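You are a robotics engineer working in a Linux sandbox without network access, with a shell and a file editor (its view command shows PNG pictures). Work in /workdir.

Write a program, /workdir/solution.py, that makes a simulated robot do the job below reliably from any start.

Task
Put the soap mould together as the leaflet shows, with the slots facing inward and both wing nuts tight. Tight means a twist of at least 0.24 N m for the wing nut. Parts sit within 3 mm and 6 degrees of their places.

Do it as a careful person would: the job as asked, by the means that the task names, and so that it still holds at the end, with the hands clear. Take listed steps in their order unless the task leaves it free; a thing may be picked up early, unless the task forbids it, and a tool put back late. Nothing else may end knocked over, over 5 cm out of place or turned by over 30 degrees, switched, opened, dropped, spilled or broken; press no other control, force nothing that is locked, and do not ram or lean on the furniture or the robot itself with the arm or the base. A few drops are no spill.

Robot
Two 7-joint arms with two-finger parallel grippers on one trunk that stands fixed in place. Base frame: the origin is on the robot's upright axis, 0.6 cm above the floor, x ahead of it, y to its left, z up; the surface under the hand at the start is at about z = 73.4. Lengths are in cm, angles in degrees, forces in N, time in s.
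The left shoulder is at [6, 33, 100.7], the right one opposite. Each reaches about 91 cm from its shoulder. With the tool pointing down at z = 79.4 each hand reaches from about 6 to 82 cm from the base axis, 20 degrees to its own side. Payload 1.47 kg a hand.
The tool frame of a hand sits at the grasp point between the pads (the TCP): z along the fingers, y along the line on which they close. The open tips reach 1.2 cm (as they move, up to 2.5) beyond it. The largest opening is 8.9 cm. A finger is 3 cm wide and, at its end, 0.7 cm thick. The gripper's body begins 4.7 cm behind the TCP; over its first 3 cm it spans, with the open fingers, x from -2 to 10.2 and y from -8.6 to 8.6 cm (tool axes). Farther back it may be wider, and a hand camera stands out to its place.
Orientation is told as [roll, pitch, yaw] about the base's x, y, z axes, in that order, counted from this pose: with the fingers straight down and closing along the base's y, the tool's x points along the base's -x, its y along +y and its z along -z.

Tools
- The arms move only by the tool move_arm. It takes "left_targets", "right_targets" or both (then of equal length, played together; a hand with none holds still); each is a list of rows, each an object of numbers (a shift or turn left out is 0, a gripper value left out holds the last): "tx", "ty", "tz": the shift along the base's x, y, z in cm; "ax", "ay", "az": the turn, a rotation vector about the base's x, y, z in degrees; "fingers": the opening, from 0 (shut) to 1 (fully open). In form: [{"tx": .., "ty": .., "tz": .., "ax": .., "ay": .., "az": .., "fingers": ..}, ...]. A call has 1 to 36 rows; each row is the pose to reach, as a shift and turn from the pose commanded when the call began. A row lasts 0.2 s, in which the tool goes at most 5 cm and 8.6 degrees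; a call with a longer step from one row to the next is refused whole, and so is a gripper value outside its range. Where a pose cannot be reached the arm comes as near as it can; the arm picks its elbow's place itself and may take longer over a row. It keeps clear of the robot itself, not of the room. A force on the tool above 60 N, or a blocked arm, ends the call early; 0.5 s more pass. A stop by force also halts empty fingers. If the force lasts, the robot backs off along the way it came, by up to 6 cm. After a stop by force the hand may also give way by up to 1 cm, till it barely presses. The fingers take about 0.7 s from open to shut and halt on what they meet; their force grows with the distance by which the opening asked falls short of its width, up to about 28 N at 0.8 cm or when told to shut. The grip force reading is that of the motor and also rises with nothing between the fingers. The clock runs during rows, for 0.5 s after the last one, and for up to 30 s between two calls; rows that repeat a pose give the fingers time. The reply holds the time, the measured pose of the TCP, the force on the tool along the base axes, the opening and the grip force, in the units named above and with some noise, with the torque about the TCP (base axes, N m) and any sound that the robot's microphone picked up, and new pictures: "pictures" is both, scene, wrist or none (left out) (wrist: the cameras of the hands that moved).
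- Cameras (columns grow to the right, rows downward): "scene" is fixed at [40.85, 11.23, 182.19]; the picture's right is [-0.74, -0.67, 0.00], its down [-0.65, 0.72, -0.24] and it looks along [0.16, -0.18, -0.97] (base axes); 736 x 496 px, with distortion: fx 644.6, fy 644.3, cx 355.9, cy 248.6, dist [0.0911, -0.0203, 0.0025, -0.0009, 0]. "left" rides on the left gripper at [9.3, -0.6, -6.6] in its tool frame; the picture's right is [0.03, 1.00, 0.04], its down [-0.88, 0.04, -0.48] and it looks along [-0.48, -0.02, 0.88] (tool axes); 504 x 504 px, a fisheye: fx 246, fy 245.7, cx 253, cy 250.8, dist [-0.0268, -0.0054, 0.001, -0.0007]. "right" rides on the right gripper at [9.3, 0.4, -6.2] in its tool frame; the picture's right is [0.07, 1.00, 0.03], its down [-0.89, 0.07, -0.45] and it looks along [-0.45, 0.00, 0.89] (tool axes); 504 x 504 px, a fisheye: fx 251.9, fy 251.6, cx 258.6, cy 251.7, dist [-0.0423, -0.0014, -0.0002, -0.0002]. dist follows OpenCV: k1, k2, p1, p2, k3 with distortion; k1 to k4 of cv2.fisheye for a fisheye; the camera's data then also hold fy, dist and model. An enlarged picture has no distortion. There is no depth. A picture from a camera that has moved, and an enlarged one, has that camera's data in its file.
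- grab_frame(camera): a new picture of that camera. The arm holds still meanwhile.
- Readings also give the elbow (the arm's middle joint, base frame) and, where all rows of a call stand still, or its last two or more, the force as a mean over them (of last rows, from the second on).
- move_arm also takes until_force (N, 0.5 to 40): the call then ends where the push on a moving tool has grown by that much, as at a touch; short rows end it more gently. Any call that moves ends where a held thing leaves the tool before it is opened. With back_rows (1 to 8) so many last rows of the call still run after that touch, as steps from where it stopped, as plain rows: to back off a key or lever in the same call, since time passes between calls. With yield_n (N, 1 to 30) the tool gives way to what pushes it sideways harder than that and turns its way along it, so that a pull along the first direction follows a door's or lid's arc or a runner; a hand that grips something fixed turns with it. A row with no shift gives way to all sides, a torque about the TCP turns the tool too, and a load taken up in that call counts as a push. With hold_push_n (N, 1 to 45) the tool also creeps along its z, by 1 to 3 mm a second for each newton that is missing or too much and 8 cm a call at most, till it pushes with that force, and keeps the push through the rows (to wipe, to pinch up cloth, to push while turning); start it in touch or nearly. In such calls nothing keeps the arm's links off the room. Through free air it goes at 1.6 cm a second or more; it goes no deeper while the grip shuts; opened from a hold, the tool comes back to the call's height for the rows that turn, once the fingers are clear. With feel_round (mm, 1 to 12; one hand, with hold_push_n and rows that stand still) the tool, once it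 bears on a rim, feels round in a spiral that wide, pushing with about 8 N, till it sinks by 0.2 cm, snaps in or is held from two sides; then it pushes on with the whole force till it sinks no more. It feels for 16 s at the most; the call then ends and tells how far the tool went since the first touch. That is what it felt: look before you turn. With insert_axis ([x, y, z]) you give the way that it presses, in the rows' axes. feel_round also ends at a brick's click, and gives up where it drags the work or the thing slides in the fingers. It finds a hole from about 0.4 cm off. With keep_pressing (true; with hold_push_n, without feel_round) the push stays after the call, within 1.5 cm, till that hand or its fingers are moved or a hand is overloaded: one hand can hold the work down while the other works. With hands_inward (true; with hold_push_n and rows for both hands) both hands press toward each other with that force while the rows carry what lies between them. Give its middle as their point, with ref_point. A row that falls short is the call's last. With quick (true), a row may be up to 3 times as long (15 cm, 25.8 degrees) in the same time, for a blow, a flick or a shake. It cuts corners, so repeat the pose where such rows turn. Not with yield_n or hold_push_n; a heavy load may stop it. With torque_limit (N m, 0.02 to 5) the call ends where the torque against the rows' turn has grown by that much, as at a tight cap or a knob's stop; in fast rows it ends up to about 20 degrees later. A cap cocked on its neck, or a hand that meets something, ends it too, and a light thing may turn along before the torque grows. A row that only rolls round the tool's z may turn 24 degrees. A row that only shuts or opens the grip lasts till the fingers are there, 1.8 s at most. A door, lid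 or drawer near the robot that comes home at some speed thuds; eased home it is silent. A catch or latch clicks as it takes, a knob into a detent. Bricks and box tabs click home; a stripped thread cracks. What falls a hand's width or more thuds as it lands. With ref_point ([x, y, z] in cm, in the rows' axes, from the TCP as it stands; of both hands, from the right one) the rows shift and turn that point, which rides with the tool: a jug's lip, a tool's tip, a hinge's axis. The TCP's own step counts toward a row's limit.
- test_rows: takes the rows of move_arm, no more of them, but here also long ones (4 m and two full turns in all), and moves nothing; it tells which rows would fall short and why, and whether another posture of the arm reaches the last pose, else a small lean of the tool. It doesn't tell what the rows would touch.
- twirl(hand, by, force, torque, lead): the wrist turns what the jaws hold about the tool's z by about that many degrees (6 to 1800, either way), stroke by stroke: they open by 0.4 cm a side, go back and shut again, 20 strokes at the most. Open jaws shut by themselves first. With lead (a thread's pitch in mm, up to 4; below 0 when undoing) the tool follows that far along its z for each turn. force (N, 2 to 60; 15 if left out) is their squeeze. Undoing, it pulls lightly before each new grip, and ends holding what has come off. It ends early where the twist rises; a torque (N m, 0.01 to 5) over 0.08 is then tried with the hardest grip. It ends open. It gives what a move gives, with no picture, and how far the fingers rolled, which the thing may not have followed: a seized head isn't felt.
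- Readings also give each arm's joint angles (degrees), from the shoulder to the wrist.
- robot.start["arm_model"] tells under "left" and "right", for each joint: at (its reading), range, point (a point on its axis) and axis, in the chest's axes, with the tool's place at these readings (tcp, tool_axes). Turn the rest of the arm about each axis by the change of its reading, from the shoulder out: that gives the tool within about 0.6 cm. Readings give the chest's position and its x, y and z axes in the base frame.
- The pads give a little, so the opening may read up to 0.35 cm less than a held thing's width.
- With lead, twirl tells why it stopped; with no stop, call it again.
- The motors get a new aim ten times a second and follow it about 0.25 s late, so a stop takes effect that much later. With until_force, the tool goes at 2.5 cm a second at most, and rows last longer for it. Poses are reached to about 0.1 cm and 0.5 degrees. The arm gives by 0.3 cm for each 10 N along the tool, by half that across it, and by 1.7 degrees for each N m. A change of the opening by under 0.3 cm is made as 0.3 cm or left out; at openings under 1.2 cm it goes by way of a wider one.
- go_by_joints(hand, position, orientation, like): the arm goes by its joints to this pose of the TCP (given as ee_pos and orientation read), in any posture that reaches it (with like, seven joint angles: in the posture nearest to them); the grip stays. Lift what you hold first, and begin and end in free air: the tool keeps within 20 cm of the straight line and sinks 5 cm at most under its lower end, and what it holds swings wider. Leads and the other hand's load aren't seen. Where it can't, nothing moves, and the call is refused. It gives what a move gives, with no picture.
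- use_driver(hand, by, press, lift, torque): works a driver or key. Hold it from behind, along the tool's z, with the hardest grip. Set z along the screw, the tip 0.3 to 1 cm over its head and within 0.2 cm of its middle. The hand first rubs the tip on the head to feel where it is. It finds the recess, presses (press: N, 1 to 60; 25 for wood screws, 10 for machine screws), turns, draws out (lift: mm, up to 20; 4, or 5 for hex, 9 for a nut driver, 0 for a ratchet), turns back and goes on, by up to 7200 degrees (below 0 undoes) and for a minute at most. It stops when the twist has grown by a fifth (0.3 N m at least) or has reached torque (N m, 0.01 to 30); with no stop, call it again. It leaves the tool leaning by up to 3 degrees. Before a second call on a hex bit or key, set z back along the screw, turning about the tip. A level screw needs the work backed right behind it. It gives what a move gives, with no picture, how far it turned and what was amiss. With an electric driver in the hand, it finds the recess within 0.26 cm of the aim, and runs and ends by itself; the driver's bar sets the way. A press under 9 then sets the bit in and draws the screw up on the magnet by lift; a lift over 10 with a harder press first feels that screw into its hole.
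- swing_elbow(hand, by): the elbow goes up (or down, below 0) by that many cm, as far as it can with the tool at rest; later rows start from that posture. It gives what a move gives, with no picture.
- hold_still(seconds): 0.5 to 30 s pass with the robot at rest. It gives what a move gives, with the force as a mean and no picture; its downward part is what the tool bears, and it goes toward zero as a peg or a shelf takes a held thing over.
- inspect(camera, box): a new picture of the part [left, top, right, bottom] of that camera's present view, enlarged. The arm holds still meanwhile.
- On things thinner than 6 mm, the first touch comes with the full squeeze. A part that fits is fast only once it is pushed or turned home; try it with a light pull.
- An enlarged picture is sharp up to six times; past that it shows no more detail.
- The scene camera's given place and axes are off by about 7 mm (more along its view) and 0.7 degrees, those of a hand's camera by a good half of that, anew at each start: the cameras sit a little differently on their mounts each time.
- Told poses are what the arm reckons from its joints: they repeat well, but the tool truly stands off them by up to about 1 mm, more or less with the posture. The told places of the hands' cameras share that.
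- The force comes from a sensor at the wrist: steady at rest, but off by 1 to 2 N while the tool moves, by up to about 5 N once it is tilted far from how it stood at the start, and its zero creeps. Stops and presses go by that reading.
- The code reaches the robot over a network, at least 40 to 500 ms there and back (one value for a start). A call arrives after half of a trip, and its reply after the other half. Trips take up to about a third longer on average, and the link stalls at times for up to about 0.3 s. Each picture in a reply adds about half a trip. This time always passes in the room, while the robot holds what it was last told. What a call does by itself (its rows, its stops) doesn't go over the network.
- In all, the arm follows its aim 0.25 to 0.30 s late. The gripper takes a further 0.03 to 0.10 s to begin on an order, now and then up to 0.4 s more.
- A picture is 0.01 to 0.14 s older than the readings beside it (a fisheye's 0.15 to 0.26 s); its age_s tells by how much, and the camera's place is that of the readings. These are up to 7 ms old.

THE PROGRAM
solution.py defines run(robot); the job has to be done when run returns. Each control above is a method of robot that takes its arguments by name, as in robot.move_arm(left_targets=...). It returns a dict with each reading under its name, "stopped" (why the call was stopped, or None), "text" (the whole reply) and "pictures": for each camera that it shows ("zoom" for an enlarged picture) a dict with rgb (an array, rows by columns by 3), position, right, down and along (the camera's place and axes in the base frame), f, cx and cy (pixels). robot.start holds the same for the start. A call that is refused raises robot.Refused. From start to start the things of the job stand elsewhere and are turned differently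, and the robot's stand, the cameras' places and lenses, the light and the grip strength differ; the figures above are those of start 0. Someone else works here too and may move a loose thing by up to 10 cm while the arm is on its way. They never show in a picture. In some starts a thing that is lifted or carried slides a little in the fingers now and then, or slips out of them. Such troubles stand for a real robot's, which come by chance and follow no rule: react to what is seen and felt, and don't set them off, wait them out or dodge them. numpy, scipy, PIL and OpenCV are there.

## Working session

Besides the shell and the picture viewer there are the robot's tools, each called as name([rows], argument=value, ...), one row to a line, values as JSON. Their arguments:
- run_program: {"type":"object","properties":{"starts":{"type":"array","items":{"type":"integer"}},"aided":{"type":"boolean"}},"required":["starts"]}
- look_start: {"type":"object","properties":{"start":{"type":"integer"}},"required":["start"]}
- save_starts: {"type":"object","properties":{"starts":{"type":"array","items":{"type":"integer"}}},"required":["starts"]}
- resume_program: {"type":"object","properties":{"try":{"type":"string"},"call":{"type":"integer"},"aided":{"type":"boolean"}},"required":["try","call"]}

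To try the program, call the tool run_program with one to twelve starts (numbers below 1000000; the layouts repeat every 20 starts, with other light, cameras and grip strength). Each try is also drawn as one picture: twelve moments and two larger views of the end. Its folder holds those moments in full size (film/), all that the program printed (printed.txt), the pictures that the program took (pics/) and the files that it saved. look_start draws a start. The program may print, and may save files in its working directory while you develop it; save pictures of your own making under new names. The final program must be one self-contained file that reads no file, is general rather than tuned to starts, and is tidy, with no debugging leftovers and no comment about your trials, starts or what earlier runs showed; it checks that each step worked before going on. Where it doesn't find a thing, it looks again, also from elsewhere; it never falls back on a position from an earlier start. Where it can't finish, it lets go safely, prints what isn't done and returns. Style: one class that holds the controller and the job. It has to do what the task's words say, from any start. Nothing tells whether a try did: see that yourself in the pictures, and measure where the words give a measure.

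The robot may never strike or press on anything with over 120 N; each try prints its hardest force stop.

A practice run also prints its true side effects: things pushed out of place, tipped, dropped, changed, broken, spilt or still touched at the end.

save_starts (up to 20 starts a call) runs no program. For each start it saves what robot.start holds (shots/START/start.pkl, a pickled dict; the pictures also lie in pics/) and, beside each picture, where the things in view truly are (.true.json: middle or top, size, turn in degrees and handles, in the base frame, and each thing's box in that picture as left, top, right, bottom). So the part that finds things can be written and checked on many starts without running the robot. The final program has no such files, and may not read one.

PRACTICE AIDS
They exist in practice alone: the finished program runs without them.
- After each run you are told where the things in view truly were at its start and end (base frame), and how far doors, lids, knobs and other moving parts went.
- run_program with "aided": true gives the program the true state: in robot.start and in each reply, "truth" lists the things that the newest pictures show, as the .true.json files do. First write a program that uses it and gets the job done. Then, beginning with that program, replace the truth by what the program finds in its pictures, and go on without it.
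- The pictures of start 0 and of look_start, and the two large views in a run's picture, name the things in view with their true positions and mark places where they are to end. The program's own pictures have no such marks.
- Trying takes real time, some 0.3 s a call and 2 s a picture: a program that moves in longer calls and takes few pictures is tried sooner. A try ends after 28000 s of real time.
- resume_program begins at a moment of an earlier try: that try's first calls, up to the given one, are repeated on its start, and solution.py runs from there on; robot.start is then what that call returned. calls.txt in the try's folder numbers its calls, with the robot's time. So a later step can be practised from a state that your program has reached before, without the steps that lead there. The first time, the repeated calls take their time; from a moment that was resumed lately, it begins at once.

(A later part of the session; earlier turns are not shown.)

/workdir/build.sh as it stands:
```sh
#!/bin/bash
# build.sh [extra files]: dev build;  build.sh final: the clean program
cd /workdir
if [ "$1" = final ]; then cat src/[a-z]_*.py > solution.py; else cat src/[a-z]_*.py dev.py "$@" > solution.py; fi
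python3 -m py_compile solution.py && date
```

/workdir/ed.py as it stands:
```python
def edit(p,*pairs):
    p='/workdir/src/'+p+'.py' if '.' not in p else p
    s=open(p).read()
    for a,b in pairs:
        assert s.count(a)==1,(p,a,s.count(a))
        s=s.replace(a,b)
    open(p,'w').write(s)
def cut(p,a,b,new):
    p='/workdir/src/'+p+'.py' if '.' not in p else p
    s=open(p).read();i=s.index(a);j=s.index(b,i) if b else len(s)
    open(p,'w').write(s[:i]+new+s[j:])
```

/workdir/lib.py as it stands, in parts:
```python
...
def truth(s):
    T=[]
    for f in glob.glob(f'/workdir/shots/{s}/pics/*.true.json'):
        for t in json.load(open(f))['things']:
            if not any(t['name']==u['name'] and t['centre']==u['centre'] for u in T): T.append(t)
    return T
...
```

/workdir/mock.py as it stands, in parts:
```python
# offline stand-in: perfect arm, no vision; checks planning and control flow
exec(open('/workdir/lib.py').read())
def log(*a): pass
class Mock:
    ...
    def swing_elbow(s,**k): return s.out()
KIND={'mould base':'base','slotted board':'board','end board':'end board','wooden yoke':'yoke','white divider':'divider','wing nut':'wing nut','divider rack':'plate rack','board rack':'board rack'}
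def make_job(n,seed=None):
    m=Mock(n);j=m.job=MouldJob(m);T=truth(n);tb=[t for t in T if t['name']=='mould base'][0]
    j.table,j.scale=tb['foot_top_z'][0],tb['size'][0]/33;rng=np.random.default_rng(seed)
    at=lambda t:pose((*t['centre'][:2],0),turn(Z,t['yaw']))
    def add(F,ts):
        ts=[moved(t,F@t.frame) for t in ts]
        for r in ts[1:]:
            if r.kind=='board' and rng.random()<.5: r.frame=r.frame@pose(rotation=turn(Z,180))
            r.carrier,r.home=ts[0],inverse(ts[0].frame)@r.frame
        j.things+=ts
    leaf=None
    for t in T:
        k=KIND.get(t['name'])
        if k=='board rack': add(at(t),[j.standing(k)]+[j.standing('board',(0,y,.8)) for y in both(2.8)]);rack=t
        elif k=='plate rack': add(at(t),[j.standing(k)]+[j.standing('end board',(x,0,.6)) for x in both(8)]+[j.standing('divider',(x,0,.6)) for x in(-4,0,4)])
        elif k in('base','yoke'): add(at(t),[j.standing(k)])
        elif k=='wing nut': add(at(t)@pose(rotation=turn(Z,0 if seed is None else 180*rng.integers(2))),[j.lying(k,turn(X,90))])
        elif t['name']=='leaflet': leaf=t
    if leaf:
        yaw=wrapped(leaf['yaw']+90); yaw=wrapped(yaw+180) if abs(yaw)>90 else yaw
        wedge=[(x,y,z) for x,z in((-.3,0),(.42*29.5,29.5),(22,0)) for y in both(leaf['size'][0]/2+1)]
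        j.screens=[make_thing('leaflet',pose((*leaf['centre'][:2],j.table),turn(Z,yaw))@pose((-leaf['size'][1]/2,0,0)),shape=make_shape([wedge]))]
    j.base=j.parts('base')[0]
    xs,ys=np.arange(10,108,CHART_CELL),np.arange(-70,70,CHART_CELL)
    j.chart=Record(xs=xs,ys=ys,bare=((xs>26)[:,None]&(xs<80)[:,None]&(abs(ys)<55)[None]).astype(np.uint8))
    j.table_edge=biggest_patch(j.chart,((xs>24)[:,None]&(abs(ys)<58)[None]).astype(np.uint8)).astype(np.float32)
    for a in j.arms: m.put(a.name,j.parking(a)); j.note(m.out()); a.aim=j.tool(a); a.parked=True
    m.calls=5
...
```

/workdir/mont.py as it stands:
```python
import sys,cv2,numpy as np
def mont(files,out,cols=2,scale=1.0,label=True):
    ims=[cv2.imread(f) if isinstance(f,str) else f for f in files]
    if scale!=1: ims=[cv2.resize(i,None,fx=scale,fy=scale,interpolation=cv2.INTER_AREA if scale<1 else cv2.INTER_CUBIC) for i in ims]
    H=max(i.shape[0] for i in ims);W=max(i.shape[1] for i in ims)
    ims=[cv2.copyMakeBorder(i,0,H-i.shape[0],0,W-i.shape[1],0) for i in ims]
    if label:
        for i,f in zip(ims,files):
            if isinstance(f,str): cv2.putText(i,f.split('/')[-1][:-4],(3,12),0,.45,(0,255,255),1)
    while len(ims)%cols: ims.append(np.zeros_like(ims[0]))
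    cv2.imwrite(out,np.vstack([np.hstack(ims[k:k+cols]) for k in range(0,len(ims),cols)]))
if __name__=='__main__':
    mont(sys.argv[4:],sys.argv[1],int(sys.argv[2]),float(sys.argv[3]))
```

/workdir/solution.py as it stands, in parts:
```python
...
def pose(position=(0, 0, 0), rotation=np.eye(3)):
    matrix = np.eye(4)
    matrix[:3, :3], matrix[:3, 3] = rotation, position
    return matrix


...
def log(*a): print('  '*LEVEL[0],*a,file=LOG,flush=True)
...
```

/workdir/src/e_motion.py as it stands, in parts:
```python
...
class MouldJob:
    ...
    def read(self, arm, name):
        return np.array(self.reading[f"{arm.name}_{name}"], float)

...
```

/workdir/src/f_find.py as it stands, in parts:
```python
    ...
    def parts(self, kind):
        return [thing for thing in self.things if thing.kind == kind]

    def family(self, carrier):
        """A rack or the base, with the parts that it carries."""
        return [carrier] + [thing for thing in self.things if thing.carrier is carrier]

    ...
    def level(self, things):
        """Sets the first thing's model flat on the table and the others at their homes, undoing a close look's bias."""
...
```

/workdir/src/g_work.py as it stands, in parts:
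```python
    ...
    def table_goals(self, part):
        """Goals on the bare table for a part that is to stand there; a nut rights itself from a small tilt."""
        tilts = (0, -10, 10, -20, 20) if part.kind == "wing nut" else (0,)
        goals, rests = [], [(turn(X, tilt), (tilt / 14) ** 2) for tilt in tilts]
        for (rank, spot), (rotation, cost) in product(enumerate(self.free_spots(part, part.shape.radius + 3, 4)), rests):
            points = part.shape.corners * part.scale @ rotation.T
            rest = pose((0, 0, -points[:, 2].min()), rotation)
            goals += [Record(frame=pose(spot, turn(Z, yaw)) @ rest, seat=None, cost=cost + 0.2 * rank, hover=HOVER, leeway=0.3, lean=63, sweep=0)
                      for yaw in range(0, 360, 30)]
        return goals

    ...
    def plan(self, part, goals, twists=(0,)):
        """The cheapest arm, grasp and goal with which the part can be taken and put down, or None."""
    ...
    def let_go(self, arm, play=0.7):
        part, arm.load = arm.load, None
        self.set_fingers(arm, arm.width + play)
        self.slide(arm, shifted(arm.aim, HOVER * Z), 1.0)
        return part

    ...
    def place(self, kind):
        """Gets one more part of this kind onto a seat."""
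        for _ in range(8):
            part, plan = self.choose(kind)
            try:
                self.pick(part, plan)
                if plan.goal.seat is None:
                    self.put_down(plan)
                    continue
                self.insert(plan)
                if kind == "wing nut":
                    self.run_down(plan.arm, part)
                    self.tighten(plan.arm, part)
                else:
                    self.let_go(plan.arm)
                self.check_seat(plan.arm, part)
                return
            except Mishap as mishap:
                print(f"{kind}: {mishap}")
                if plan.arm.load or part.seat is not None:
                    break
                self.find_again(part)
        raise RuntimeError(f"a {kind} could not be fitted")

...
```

```bash
cd /workdir && python3 - <<'E'
exec(open('/workdir/lib.py').read())
for s in (0,20,40,13,33,53,14,34,54,15,35,55):
    T=truth(s)
    print(s,' '.join(f"{t['name'].split()[-1][:4]}({t['centre'][0]:.0f},{t['centre'][1]:.0f},{t['yaw']:.0f}{',t%d'%t['tilt'] if t['tilt'] else ''})" for t in T if t['name'] not in('slotted board','end board','white divider')),T[0]['size'][0],T[0]['foot_top_z'][0])
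for s in range(60):
    for t in truth(s):
        if t['name']=='leaflet':
            r=[u for u in truth(s) if u['name']=='board rack']
            if r: print(s,(np.subtract(t['centre'],r[0]['centre'])).round(0)[:2],t['yaw'],r[0]['yaw'],end=' | ')
E
```

```text
0 base(53,-6,-105) yoke(61,-30,154) yoke(72,-24,-180) nut(70,-41,58,t90) nut(56,-28,-12,t90) rack(60,24,-92) rack(69,-2,-102) 32.8 73.4
20 base(53,-6,-105) yoke(61,-30,154) yoke(72,-24,-180) nut(70,-41,58,t90) nut(56,-28,-12,t90) rack(60,24,-92) rack(69,-2,-102) 32.8 73.4
40 base(53,-6,-105) yoke(61,-30,154) yoke(72,-24,-180) nut(70,-41,58,t90) nut(56,-28,-12,t90) rack(60,24,-92) 32.8 73.4
13 base(47,9,-100) yoke(85,-9,55) yoke(55,-31,-76) nut(52,-20,116,t90) nut(77,-5,-43,t90) rack(67,10,-92) rack(66,39,-107) 32.9 73.4
33 base(47,9,-100) yoke(85,-9,55) yoke(55,-31,-76) nut(52,-20,116,t90) nut(77,-5,-43,t90) rack(67,10,-92) rack(66,39,-107) 32.9 73.4
53 base(47,9,-100) yoke(85,-9,55) yoke(55,-31,-76) nut(52,-20,116,t90) nut(77,-5,-43,t90) 32.9 73.4
14 base(56,3,-111) yoke(74,-41,-139) yoke(52,-30,59) nut(86,-23,-15,t90) nut(74,-21,178,t90) 32.5 73.7
34 base(56,3,-111) yoke(74,-41,-139) yoke(52,-30,59) nut(86,-23,-15,t90) nut(74,-21,178,t90) rack(63,36,-116) rack(74,6,-83) 32.5 73.7
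54 base(56,3,-111) yoke(74,-41,-139) yoke(52,-30,59) nut(86,-23,-15,t90) nut(74,-21,178,t90) 32.5 73.7
15 base(58,-8,-103) yoke(69,-29,-166) yoke(85,-31,-31) nut(59,-29,65,t90) nut(40,-34,-167,t90) rack(53,25,-93) 32.4 73.5
35 base(58,-8,-103) yoke(69,-29,-166) yoke(85,-31,-31) nut(59,-29,65,t90) nut(40,-34,-167,t90) rack(53,25,-93) 32.4 73.5
55 base(58,-8,-103) yoke(69,-29,-166) yoke(85,-31,-31) nut(59,-29,65,t90) nut(40,-34,-167,t90) rack(53,25,-93) rack(74,-7,-92) 32.4 73.5
7 [19. -6.] -86.0 -85.0 | 9 [ 23. -10.] -99.0 -87.0 | 11 [21. -1.] -91.0 -116.0 | 16 [27.  0.] -89.0 -92.0 | 
```

```bash
cd /workdir && python3 - <<'E'
from ed import *
edit('/workdir/lib.py',("for f in glob.glob(f'/workdir/shots/{s}/pics/*.true.json'):","for f in sum([glob.glob(f'/workdir/shots/{s%20+k}/pics/*.true.json') for k in (0,20,40,60,80)],[]):"))
edit('/workdir/mock.py',("    if leaf:\n","    if not leaf and j.parts('board rack'): leaf=dict(centre=np.add(rack['centre'],(22,-3,0)) if n not in(13,14,15,19) else (101,rack['centre'][1],0),yaw=-90,size=[43,20,27])\n    if leaf:\n"))
edit('g_work',("""                    self.let_go(plan.arm)
""","""                    self.let_go(plan.arm)
                self.level(self.family(self.base))
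"""))
E
cat > mk.sh <<'E'
#!/bin/bash
# mk.sh script args...: splits the args over two processes
s=$1; shift; a=(); b=(); i=0
for x in "$@"; do if ((i++%2)); then b+=($x); else a+=($x); fi; done
export OMP_NUM_THREADS=1 OPENBLAS_NUM_THREADS=1
python3 $s "${a[@]}" > v/m1.txt 2>&1 & python3 $s "${b[@]}" > v/m2.txt 2>&1; wait; cat v/m1.txt v/m2.txt
E
chmod +x mk.sh; ./mk.sh mock.py $(seq 0 19) | sort -n
```

```text
0 14 1 bR10 bR10 eL0 eL0 dL0 dL0 dL0 yR0 yR0 wR>40/40 wR0 wR>10/60 wR0 cpu 3 calls 272 
1 14 1 bR0 bR10 eL0 eL10 dL0 dL0 dL10 yR0 yR0 wR>40/40 wR0 wR>40/40 wR0 cpu 3 calls 264 
2 14 1 bL0 bL0 eL0 eL0 dL0 dL0 dL0 yR0 yR>10/10 yL0 wL>40/40 wL0 wR>40/40 wL0 cpu 4 calls 284 
3 8 1 bR10 bR10 cpu 0 calls 28 RuntimeError('no end board can be taken') place choose
4 14 1 bR0 bR0 eL0 eL0 dL0 dL0 dL0 yL0 yR0 wR>40/40 wR0 wR>40/40 wR0 cpu 3 calls 273 
5 11 0  cpu 0 calls 5 RuntimeError('no board can be taken') place choose
6 14 1 bR0 bR10 eL0 eL0 dL0 dL0 dL0 yR0 yR0 wR>40/40 wR0 wR>60/20 wR0 cpu 3 calls 269 
7 14 1 bL0 bL0 eL0 eL0 dL0 dL0 dL0 yR0 yR0 wR>40/40 wR0 wR>40/40 wR0 cpu 3 calls 264 
8 14 1 bR10 bR10 eL0 eL0 dL0 dL0 dL0 yR10 yR0 wR>40/40 wR0 wR>50/30 wR0 cpu 3 calls 272 
9 14 1 bR0 bL0 eL0 eL0 dL0 dL0 dL0 yL0 yR0 wR>40/40 wR0 wR>40/40 wR0 cpu 3 calls 270 
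10 14 1 bL0 bL0 eL0 eL0 dL0 dL0 dL0 yR10 yR20 wR>40/40 wR0 cpu 3 calls 184 RuntimeError('no wing nut can be taken') place choose
11 14 1 bR0 bR0 eL0 eL0 dL0 dL0 dL0 yR10 yR0 wR>40/40 wR0 wR>40/40 wR0 cpu 3 calls 273 
12 14 1 bR0 bR0 eL0 eL0 dL0 dL0 dL0 yR0 yR0 wR>40/40 wR0 wR>40/40 wR0 cpu 3 calls 269 
13 14 1 bL0 bL0 eL0 eL0 dL0 dL0 dL0 yR0 yR>30/30 yL0 wR>40/40 wR0 wR>40/40 wL0 cpu 4 calls 287 
14 14 1 bL10 bL20 eL0 eL0 dL0 dL0 dL0 yR0 yR20 wR>40/40 wR0 wR>50/30 wL0 cpu 3 calls 264 
15 14 1 bR10 bR20 eL0 eL10 dL0 dL0 dL0 yR0 yR50 wR>40/40 wR0 wR>40/40 wL0 cpu 4 calls 277 
16 14 1 bR0 bR0 eL0 eL0 dL0 dL0 dL0 yR10 yR0 wR>40/40 wR0 cpu 4 calls 187 RuntimeError('no wing nut can be taken') place choose
17 14 1 bR0 bR0 eL10 eL0 dL10 dL10 dL10 yR10 yR10 wR>40/40 wR0 cpu 3 calls 190 RuntimeError('no wing nut can be taken') place choose
18 14 1 bL0 bL10 eL0 eL0 dL0 dL0 dL0 yR0 yR10 wR>40/40 wR0 cpu 3 calls 185 RuntimeError('no wing nut can be taken') place choose
19 14 1 bL10 bL30 eL0 eL0 dL0 dL0 dL0 yR0 yR10 wR>40/40 wR0 wR>50/30 wL0 cpu 4 calls 266 
```

```bash
cd /workdir && python3 - <<'E'
from ed import *
edit('g_work',("tilts = (0, -10, 10, -20, 20) if","tilts = (0, -10, 10, -20, 20, -90, 90) if"),("(tilt / 14) ** 2) for","min((tilt / 14) ** 2, 5)) for"))
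E
./mk.sh mock.py 0 6 10 16 17 18 | sort -n; ./build.sh
```

```text
0 14 1 bR10 bR10 eL0 eL0 dL0 dL0 dL0 yR0 yR0 wR>40/40 wR0 wR>0/0 wR0 cpu 4 calls 272 
6 14 1 bR0 bR0 eL0 eL0 dL0 dL0 dL0 yR0 yR0 wR>40/40 wR0 wR>60/20 wR0 cpu 4 calls 269 
10 14 1 bL0 bL0 eL0 eL0 dL0 dL0 dL0 yR10 yR20 wR>40/40 wR0 wR>10/10 wL0 cpu 4 calls 268 
16 14 1 bR0 bR0 eL0 eL0 dL0 dL0 dL0 yR10 yR0 wR>10/10 wR0 wR>40/40 wR0 cpu 4 calls 270 
17 14 1 bR0 bR0 eL10 eL0 dL10 dL10 dL10 yR10 yR10 wR>40/40 wR0 wR>10/10 wR0 cpu 3 calls 274 
18 14 1 bL0 bL10 eL0 eL0 dL0 dL0 dL0 yR0 yR10 wR>40/40 wR0 wR>20/20 wR0 cpu 3 calls 268 
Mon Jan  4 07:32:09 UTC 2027
```

run_program(starts=[1,2,13,14])

```text
start 1: the program ran to its end; ended at 1118 s after 536 calls; force stops 0; side effects: none; picture: runs/019_start1/film.png
truly, at the start (base frame, cm): mould base middle [51.7, -4.6, 79.0], turned 103.0 degrees; slotted board middle [64.0, -3.0, 77.8], turned -89.0 degrees; end board middle [64.0, 31.7, 77.2], turned 131.0 degrees; wooden yoke middle [59.0, -37.5, 75.3], turned -25.0 degrees; slotted board middle [69.6, -2.9, 77.8], turned -89.0 degrees; end board middle [74.3, 19.7, 77.2], turned 131.0 degrees; wooden yoke middle [67.5, -46.9, 75.3], turned -77.0 degrees; white divider middle [66.6, 28.7, 78.1], turned 131.0 degrees; white divider middle [69.2, 25.7, 78.1], turned 131.0 degrees; white divider middle [71.7, 22.7, 78.1], turned 131.0 degrees; wing nut middle [39.7, -22.6, 74.9], turned -18.0 degrees; wing nut middle [45.6, -33.2, 74.9], turned -28.0 degrees; board rack middle [66.8, -2.9, 75.3], turned -89.0 degrees; divider rack middle [69.2, 25.7, 75.3], turned -49.0 degrees
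truly, at the end (base frame, cm): mould base middle [51.8, -4.6, 79.0], turned 103.0 degrees; slotted board middle [48.5, -5.4, 78.3], turned -77.0 degrees; end board middle [49.1, 6.9, 78.8], turned 103.0 degrees; wooden yoke middle [55.0, -18.1, 81.2], turned -77.0 degrees; slotted board middle [55.0, -3.9, 78.3], turned 103.0 degrees; end board middle [54.4, -16.1, 78.8], turned 103.0 degrees; wooden yoke middle [48.6, 8.8, 81.2], turned -76.0 degrees; white divider middle [51.8, -4.7, 79.6], turned 103.0 degrees; white divider middle [50.5, 0.9, 79.6], turned 103.0 degrees; white divider middle [53.1, -10.3, 79.6], turned 103.0 degrees; wing nut middle [54.9, -18.1, 83.5], turned -9.0 degrees; wing nut middle [49.1, -28.1, 74.8], turned -32.0 degrees; board rack middle [66.8, -2.9, 75.3], turned -89.0 degrees
wing nut: it is not where it was
wing nut: it is not where it was
wing nut: it is not where it was
wing nut: it is not where it was
wing nut: it is not where it was
wing nut: it is not where it was
wing nut: it is not where it was
wing nut: it is not where it was
ine 1497, in place
    raise RuntimeError(f"a {kind} could not be fitted")
RuntimeError: a wing nut could not be fitted

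start 2: the program ran to its end; ended at 277 s after 137 calls; force stops 0; side effects: mould side is still touched; picture: runs/019_start2/film.png
truly, at the start (base frame, cm): mould base middle [45.1, 21.8, 78.9], turned 88.0 degrees; slotted board middle [61.2, 9.0, 77.8], turned -83.0 degrees; end board middle [60.2, 51.9, 77.2], turned 105.0 degrees; wooden yoke middle [70.8, -10.3, 75.4], turned 163.0 degrees; slotted board middle [66.4, 9.6, 77.8], turned -83.0 degrees; end board middle [64.0, 37.4, 77.2], turned 105.0 degrees; wooden yoke middle [53.2, -9.8, 75.4], turned 53.0 degrees; white divider middle [61.1, 48.3, 78.1], turned 105.0 degrees; white divider middle [62.1, 44.6, 78.1], turned -76.0 degrees; white divider middle [63.1, 41.0, 78.1], turned 105.0 degrees; wing nut middle [43.7, 0.1, 75.0], turned -63.0 degrees; wing nut middle [45.3, -17.1, 75.0], turned -166.0 degrees; board rack middle [63.8, 9.3, 75.4], turned -83.0 degrees; divider rack middle [62.1, 44.6, 75.4], turned -75.0 degrees
truly, at the end (base frame, cm): mould base middle [45.4, 21.7, 78.9], turned 88.0 degrees; slotted board middle [42.4, 24.1, 78.8], turned -92.0 degrees; end board middle [60.2, 51.9, 77.2], turned 105.0 degrees; wooden yoke middle [70.8, -10.3, 75.4], turned 163.0 degrees; slotted board middle [66.4, 9.6, 77.8], turned -83.0 degrees; end board middle [64.0, 37.4, 77.2], turned 105.0 degrees; wooden yoke middle [53.2, -9.8, 75.4], turned 53.0 degrees; white divider middle [61.1, 48.3, 78.1], turned 105.0 degrees; white divider middle [62.1, 44.6, 78.1], turned -76.0 degrees; white divider middle [63.1, 41.0, 78.1], turned 105.0 degrees; wing nut middle [43.7, 0.1, 75.0], turned -63.0 degrees; wing nut middle [45.3, -17.1, 75.0], turned -166.0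 degrees; board rack middle [63.8, 9.3, 75.4], turned -83.0 degrees; divider rack middle [62.1, 44.6, 75.4], turned -75.0 degrees; leaflet middle [87.9, 26.0, 87.8], turned -85.0 degrees
                                   ~~~~~^^^^^^^^^^^
TypeError: <lambda>() takes 6 positional arguments but 7 were given

start 13: the program ran to its end; ended at 561 s after 267 calls; force stops 0; side effects: mould divider is still touched; picture: runs/019_start13/film.png
truly, at the start (base frame, cm): mould base middle [46.6, 9.0, 78.3], turned -100.0 degrees; slotted board middle [63.9, 10.4, 77.2], turned -92.0 degrees; end board middle [67.8, 46.8, 76.5], turned 73.0 degrees; wooden yoke middle [85.0, -8.6, 74.6], turned 55.0 degrees; slotted board middle [69.4, 10.2, 77.2], turned -92.0 degrees; end board middle [63.1, 31.5, 76.5], turned 73.0 degrees; wooden yoke middle [54.6, -31.0, 74.6], turned -76.0 degrees; white divider middle [66.6, 42.9, 77.4], turned 73.0 degrees; white divider middle [65.5, 39.1, 77.4], turned 73.0 degrees; white divider middle [64.3, 35.3, 77.4], turned 73.0 degrees; wing nut middle [51.8, -19.8, 74.2], turned 116.0 degrees; wing nut middle [76.9, -4.9, 74.2], turned -43.0 degrees; board rack middle [66.7, 10.3, 74.6], turned -92.0 degrees; divider rack middle [65.5, 39.1, 74.6], turned -107.0 degrees
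truly, at the end (base frame, cm): mould base middle [46.6, 9.0, 78.3], turned -100.0 degrees; slotted board middle [43.1, 9.6, 77.7], turned -100.0 degrees; end board middle [48.6, 20.7, 78.1], turned 80.0 degrees; wooden yoke middle [85.0, -8.6, 74.6], turned 55.0 degrees; slotted board middle [49.8, 8.4, 77.7], turned 80.0 degrees; end board middle [44.5, -2.7, 78.1], turned 80.0 degrees; wooden yoke middle [54.6, -31.0, 74.6], turned -76.0 degrees; white divider middle [47.3, 14.7, 79.1], turned 80.0 degrees; white divider middle [45.6, 3.3, 79.0], turned 80.0 degrees; white divider middle [46.5, 8.9, 79.0], turned 80.0 degrees; wing nut middle [51.8, -19.8, 74.2], turned 116.0 degrees; wing nut middle [76.9, -4.9, 74.2], turned -43.0 degrees; board rack middle [66.7, 10.3, 74.6], turned -92.0 degrees; divider rack middle [65.5, 39.2, 74.6], turned -107.0 degrees; leaflet middle [84.2, 23.0, 86.4], turned -91.0 degrees
                                   ~~~~~^^^^^^^^^^^
TypeError: <lambda>() takes 6 positional arguments but 7 were given

start 14: the program ran to its end; ended at 278 s after 143 calls; force stops 0; side effects: mould side is still touched; picture: runs/019_start14/film.png
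truly, at the start (base frame, cm): mould base middle [56.4, 3.1, 78.6], turned -111.0 degrees; slotted board middle [71.3, 5.5, 77.4], turned -83.0 degrees; end board middle [66.2, 42.6, 76.8], turned 64.0 degrees; wooden yoke middle [73.8, -40.7, 74.9], turned -139.0 degrees; slotted board middle [76.8, 6.2, 77.4], turned -83.0 degrees; end board middle [59.3, 28.4, 76.8], turned 64.0 degrees; wooden yoke middle [51.9, -30.4, 74.9], turned 59.0 degrees; white divider middle [64.5, 39.0, 77.7], turned 64.0 degrees; white divider middle [62.8, 35.5, 77.7], turned 64.0 degrees; white divider middle [61.1, 32.0, 77.7], turned 64.0 degrees; wing nut middle [85.6, -23.2, 74.5], turned -15.0 degrees; wing nut middle [73.8, -21.3, 74.5], turned 178.0 degrees
truly, at the end (base frame, cm): mould base middle [56.4, 3.3, 78.6], turned -111.0 degrees; slotted board middle [53.3, 4.4, 77.9], turned -111.0 degrees; end board middle [66.2, 42.6, 76.8], turned 64.0 degrees; wooden yoke middle [73.8, -40.7, 74.9], turned -139.0 degrees; slotted board middle [76.8, 6.2, 77.4], turned -83.0 degrees; end board middle [59.3, 28.4, 76.8], turned 64.0 degrees; wooden yoke middle [51.9, -30.4, 74.9], turned 59.0 degrees; white divider middle [64.5, 39.0, 77.7], turned 64.0 degrees; white divider middle [62.8, 35.5, 77.7], turned 64.0 degrees; white divider middle [61.1, 32.0, 77.7], turned 64.0 degrees; wing nut middle [85.6, -23.2, 74.5], turned -15.0 degrees; wing nut middle [73.8, -21.3, 74.5], turned 178.0 degrees; board rack middle [74.0, 5.8, 74.9], turned -83.0 degrees; divider rack middle [62.8, 35.5, 74.9], turned -116.0 degrees; leaflet middle [98.4, 2.0, 87.3], turned -100.0 degrees
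board: it has moved
                                   ~~~~~^^^^^^^^^^^
TypeError: <lambda>() takes 6 positional arguments but 7 were given
```

```bash
cd /workdir; ls -l --time-style=full-iso runs/019*/solution.py runs/019*/dump.pkl | awk '{print $7,$9}'; cat > lg.sh <<'E'
#!/bin/bash
# lg.sh run [from] [to]: condensed log
f=$(ls -d /workdir/runs/$1* | head -1)/log.txt
sed -E 's/(pick|insert|put_down|run_down|tighten)\(.*\) t=/\1 t=/; s/ +/ /g; s/\[ /[/g; s/ \]/]/g; s/; the commanded pose.*//; s/the force on the tool changed by as much as was asked/FORCE/; s/([ [-])0\./\1./g; s/ cpu=[0-9]*//' $f | grep -vE '^ ?(confirm\(|line_up\(|recognise\(|check_seat\(|confirm -> True|recognise -> True)' | grep -n '' | sed -n "${2:-1},${3:-\$}p" | cut -c1-${4:-170}
E
for s in 1 2 13 14; do ./lg.sh 019_start$s | grep -E 'calibrate ->|sight_f.*->' | sed -E 's/.*(base z.*)/\1/' | cut -c1-90; done; ./lg.sh 019_start2 23 100
```

```text
07:51:57.034892150 runs/019_start1/dump.pkl
07:32:40.704780085 runs/019_start1/solution.py
07:42:11.498864157 runs/019_start13/dump.pkl
07:32:23.147681663 runs/019_start13/solution.py
07:36:51.070896409 runs/019_start14/dump.pkl
07:32:23.148948524 runs/019_start14/solution.py
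07:37:31.850850789 runs/019_start2/dump.pkl
07:32:40.773036796 runs/019_start2/solution.py
base z 74.30 step ('0.46', array([-.01, -. , -.07, -. , -. , -.]))
base z 74.09 step ('0.45', array([.01, .03, -.07, . , . , -.]))
7: calibrate -> None table 74.13 scale .9873 [-.08 .42 .41 .34 .13 .44] [-.34 -.14 -.24 .1
base z 74.47 step ('0.43', array([.03, -.01, -.13, -. , . , -.]))
base z 74.30 step ('0.46', array([-.04, -.02, -.05, . , -. , -.]))
7: calibrate -> None table 74.30 scale .9409 [.21 .2 .13 .08 .04 .02] [-.14 -.34 .46 -.05 
base z 73.42 step ('0.44', array([-.04, -.01, .1 , . , -. , -.]))
base z 73.46 step ('0.48', array([-.05, .01, -.04, -. , . , -.]))
7: calibrate -> None table 73.46 scale .9972 [-.1 .09 .66 .02 .16 .04] [.35 .34 -.61 -.2 .
base z 73.82 step ('0.46', array([-.01, .02, -.01, -. , -. , -.]))
base z 73.88 step ('0.43', array([.01, -. , -.17, . , . , .]))
7: calibrate -> None table 73.77 scale .9847 [.33 .34 .03 .33 -.05 .] [.04 -.01 -.32 -.09 
23: place(board) t=199 call=111
24: plan -> plan(left pt[. . 4.7] at<[61.45 6.92 80.76][-.3 . -83.]> to<[41.91 21.94 81.33][-.1 .2 -91.8]> seat 1 cost .02) 
25: pick t=199 call=111
26: score [v38 v39] board rack 3 .39 sup .25 n 576 moved [-.15 -.01 -.01] [-.11 -.07 .05]
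27: score [v38 v39] board 1 .52 sup .53 n 909 moved [.01 .05 .03] [.51 .8 -.03]
28: set_fingers -> 1.12 
29: insert t=234 call=120
30: score [v40 v41 v42] board 1 .51 sup .51 n 1203 moved [.14 .05 -.08] [.24 -1.67 -.]
31: score [v40 v41 v42] board 1 .55 sup .56 n 1206 moved [.98 .02 -.35] [.29 -4.55 .22]
32: score [v40 v41 v42] board 1 .53 sup .54 n 1173 moved [2.26 .03 -.08] [.27 -5.74 .3]
33: score [v40 v41 v42] base 1 .70 sup .70 n 1418 moved [-.01 .02 .03] [-.21 -.29 .06]
34: ! 128 stopped in row 7 (left hand): FORCE
35: play short <[41.83 21.87 81.36][-. 1.9 -91.7]> at <[41.8 21.84 82.57][-.1 2. -91.7]> [.5 -.6 -.8] [11.7 -3.2 6.4 146.7 -2.5 37.1 108.4]
36: lower -> 1.11 entry .75 short -.10 F [.5 -.6 -.8] off [.01 -.03] [.07 .11 -.05]
37: score [v43 v44 v45] board 1 .51 sup .52 n 1235 moved [.14 .02 -.12] [.22 -1.2 .29]
38: score [v43 v44 v45] board 1 .54 sup .54 n 1228 moved [.87 .02 -.22] [.34 -1.05 .3]
39: score [v43 v44 v45] board 1 .50 sup .53 n 1244 moved [1.94 .02 -.12] [.19 -1.63 .32]
40: score [v43 v44 v45] base 1 .70 sup .70 n 1413 moved [-.01 .06 .03] [-.15 -.25 .05]
41: ! 135 stopped in row 13 (left hand): FORCE
42: play short <[41.77 21.86 81.49][-.3 3. -92.]> at <[41.83 21.83 82.18][. 3.2 -91.7]> [-.2 -.4 .5] [11.6 -2.5 6.9 146.6 -4.6 36.9 110.5]
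43: lower -> .589 entry .75 short -.10 F [-.2 -.4 .5] off [. .06] [-.29 .15 -.3]
44: ! 136 None the left tool went since the first touch: [.53, -.16, -.17]
45: ! 137 stopped in row 6 (left hand): FORCE
46: play short <[42.38 21.65 81.49][-.3 2.9 -91.9]> at <[42.36 21.61 82.01][-.3 2.8 -92.]> [.3 .3 .7] [11.4 -1.1 7. 145.3 -4.2 36.9 109.8]
47: Traceback (most recent call last):
48: File "solution.py", line 1590, in run
49: else: JOB.run()
50: ~~~~~~~^^
51: File "solution.py", line 1503, in run
52: self.place(kind)
53: ~~~~~~~~~~^^^^^^
54: File "solution.py", line 1544, in g
55: try: r=f(self,*a,**k)
56: ~^^^^^^^^^^^^^
57: File "solution.py", line 1483, in place
58: self.insert(plan)
59: ~~~~~~~~~~~^^^^^^
60: File "solution.py", line 1544, in g
61: try: r=f(self,*a,**k)
62: ~^^^^^^^^^^^^^
63: File "solution.py", line 1383, in insert
64: height = self.lower(arm, tool, entry, short, 10)
65: File "solution.py", line 1550, in g
66: if r is not None or after or not args: log(f"{name} -> {brief(r)}",after(self,r,*a) if after else '')
67: ~~~~~^^^^^^^^^^^
68:TypeError: <lambda>() takes 6 positional arguments but 7 were given
69:
```

```bash
cd /workdir && ./lg.sh 019_start14 9 11;  ./lg.sh 019_start14 23 100; ./lg.sh 019_start13 | tail -42 | head -24
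```

```text
9:board rack<[74.44 3.65 73.77][-.2 . 97.3]>
10:board<[77.17 4. 74.57][.2 -. -82.7]>
11:board<[71.7 3.3 74.55][.2 -. -82.7]>
23: place(board) t=196 call=111
24: plan -> plan(left pt[-2.5 . 4.7] at<[71.33 6. 80.69][.2 -10. -82.7]> to<[54.3 6.89 81.3][.1 -9.8 -110.9]> seat 1 cost .84) 
25: pick t=196 call=111
26: score [v38 v39] board rack 3 .40 sup .19 n 698 moved [-.18 .1 .04] [-.19 -.1 -.1]
27: score [v38 v39] board 1 .61 sup .61 n 1237 moved [-.05 -. .04] [-.09 .24 -.02]
28: MISHAP it has moved
29: find_again(board<[71.31 5.56 74.64][.1 .5 -82.8]>) t=223 call=117
30: score [v40 v41] board rack 3 .63 sup .67 n 403 moved [.04 -.03 .05] [-.17 -. .]
31: plan -> plan(left pt[-2.5 . 4.7] at<[70.98 8.25 80.74][-.2 10. 97.2]> to<[54.3 6.89 81.3][-.1 9.8 69.1]> seat 1 cost .68) 
32: pick t=233 call=122
33: score [v42 v43] board rack 3 .59 sup .53 n 447 moved [-.05 .04 .06] [-.22 .07 -.05]
34: score [v42 v43] board 1 .55 sup .55 n 931 moved [.02 .03 .04] [.3 -.2 .01]
35: set_fingers -> 1.19 
36: insert t=259 call=133
37: score [v44 v45 v46] board 1 .54 sup .54 n 1255 moved [.01 .04 .] [.08 -.08 .]
38: score [v44 v45 v46] board 1 .56 sup .56 n 1172 moved [.14 .03 .46] [.45 -2.45 -.33]
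39: score [v44 v45 v46] board 1 .57 sup .57 n 1170 moved [.14 .03 .46] [.46 -2.44 -.32]
40: score [v44 v45 v46] base 1 .67 sup .67 n 1620 moved [. -.02 .] [-.52 .02 -.13]
41: ! 142 stopped in row 17 (left hand): FORCE
42: play short <[54.24 6.92 81.17][-.4 9.9 68.9]> at <[54.25 6.87 81.69][-.1 9.4 69.]> [.1 -.1 -1.] [9.4 26.3 17.6 110.2 2.4 43.8 -87.6]
43: lower -> .415 entry .79 short -.10 F [.1 -.1 -1.] off [.11 -.03] [-.33 -.47 -.07]
44: Traceback (most recent call last):
45: File "solution.py", line 1590, in run
46: else: JOB.run()
47: ~~~~~~~^^
48: File "solution.py", line 1503, in run
49: self.place(kind)
50: ~~~~~~~~~~^^^^^^
51: File "solution.py", line 1544, in g
52: try: r=f(self,*a,**k)
53: ~^^^^^^^^^^^^^
54: File "solution.py", line 1483, in place
55: self.insert(plan)
56: ~~~~~~~~~~~^^^^^^
57: File "solution.py", line 1544, in g
58: try: r=f(self,*a,**k)
59: ~^^^^^^^^^^^^^
60: File "solution.py", line 1383, in insert
61: height = self.lower(arm, tool, entry, short, 10)
62: File "solution.py", line 1550, in g
63: if r is not None or after or not args: log(f"{name} -> {brief(r)}",after(self,r,*a) if after else '')
64: ~~~~~^^^^^^^^^^^
65:TypeError: <lambda>() takes 6 positional arguments but 7 were given
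66:
118: score [v78 v79] base 7 .63 sup .54 n 568 moved [-.01 -.01 -.05] [-.09 -.12 -.01]
119: score [v78 v79] divider 1 .71 sup .71 n 262 moved [.01 .01 .01] [.17 -.28 .39]
120: check_seat -> [.71 .0219 [.01 .01 .01]] 
121: place(divider) t=517 call=248
122: plan -> plan(left pt[. . 6.] at<[66.58 43.05 81.82][. . 163.]> to<[47.47 14.69 83.35][-.1 .3 170.]> seat 2 cost .01) 
123: pick t=517 call=248
124: score [v80 v81] plate rack 2 .74 sup .68 n 408 moved [-.01 -.02 .04] [.2 -.1 -.07]
125: score [v80 v81] divider 1 .85 sup .85 n 211 moved [-.01 -.03 -.01] [-.16 .09 .04]
126: set_fingers -> .27 
127: insert t=539 call=258
128: score [v82 v83 v84] divider 1 .84 sup .84 n 309 moved [. -.03 .03] [-.23 -.03 .13]
129: score [v82 v83 v84] divider 1 .88 sup .88 n 278 moved [.01 -.01 .35] [1.83 -.11 -.08]
130: score [v82 v83 v84] divider 1 .91 sup .91 n 377 moved [-. -.12 .64] [2.29 -.05 .07]
131: score [v82 v83 v84] base 7 .64 sup .62 n 624 moved [-. -.02 -.03] [-.24 . .17]
132: ! 266 stopped in row 29 (left hand): FORCE
133: play short <[47.07 14.78 82.63][.1 2.7 170.]> at <[47.15 14.79 83.55][. 2.6 170.]> [-.2 .4 -.1] [14.1 6.4 10. 133.8 -2.8 37.3 16.2]
134: lower -> .818 entry 5.09 short -.10 F [-.2 .4 -.1] off [.11 -.03] [.06 -.07 -.04]
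135: ! 267 stopped in row 6 (left hand): FORCE
136: play short <[47.07 14.78 82.63][.1 2.7 170.]> at <[47.1 14.77 83.56][.1 2.8 170.]> [1.3 -.5 -.6] [14.1 6.2 10.1 134.2 -2.8 36.9 16.2]
137: Traceback (most recent call last):
138: File "solution.py", line 1590, in run
139: else: JOB.run()
140: ~~~~~~~^^
141: File "solution.py", line 1503, in run
```

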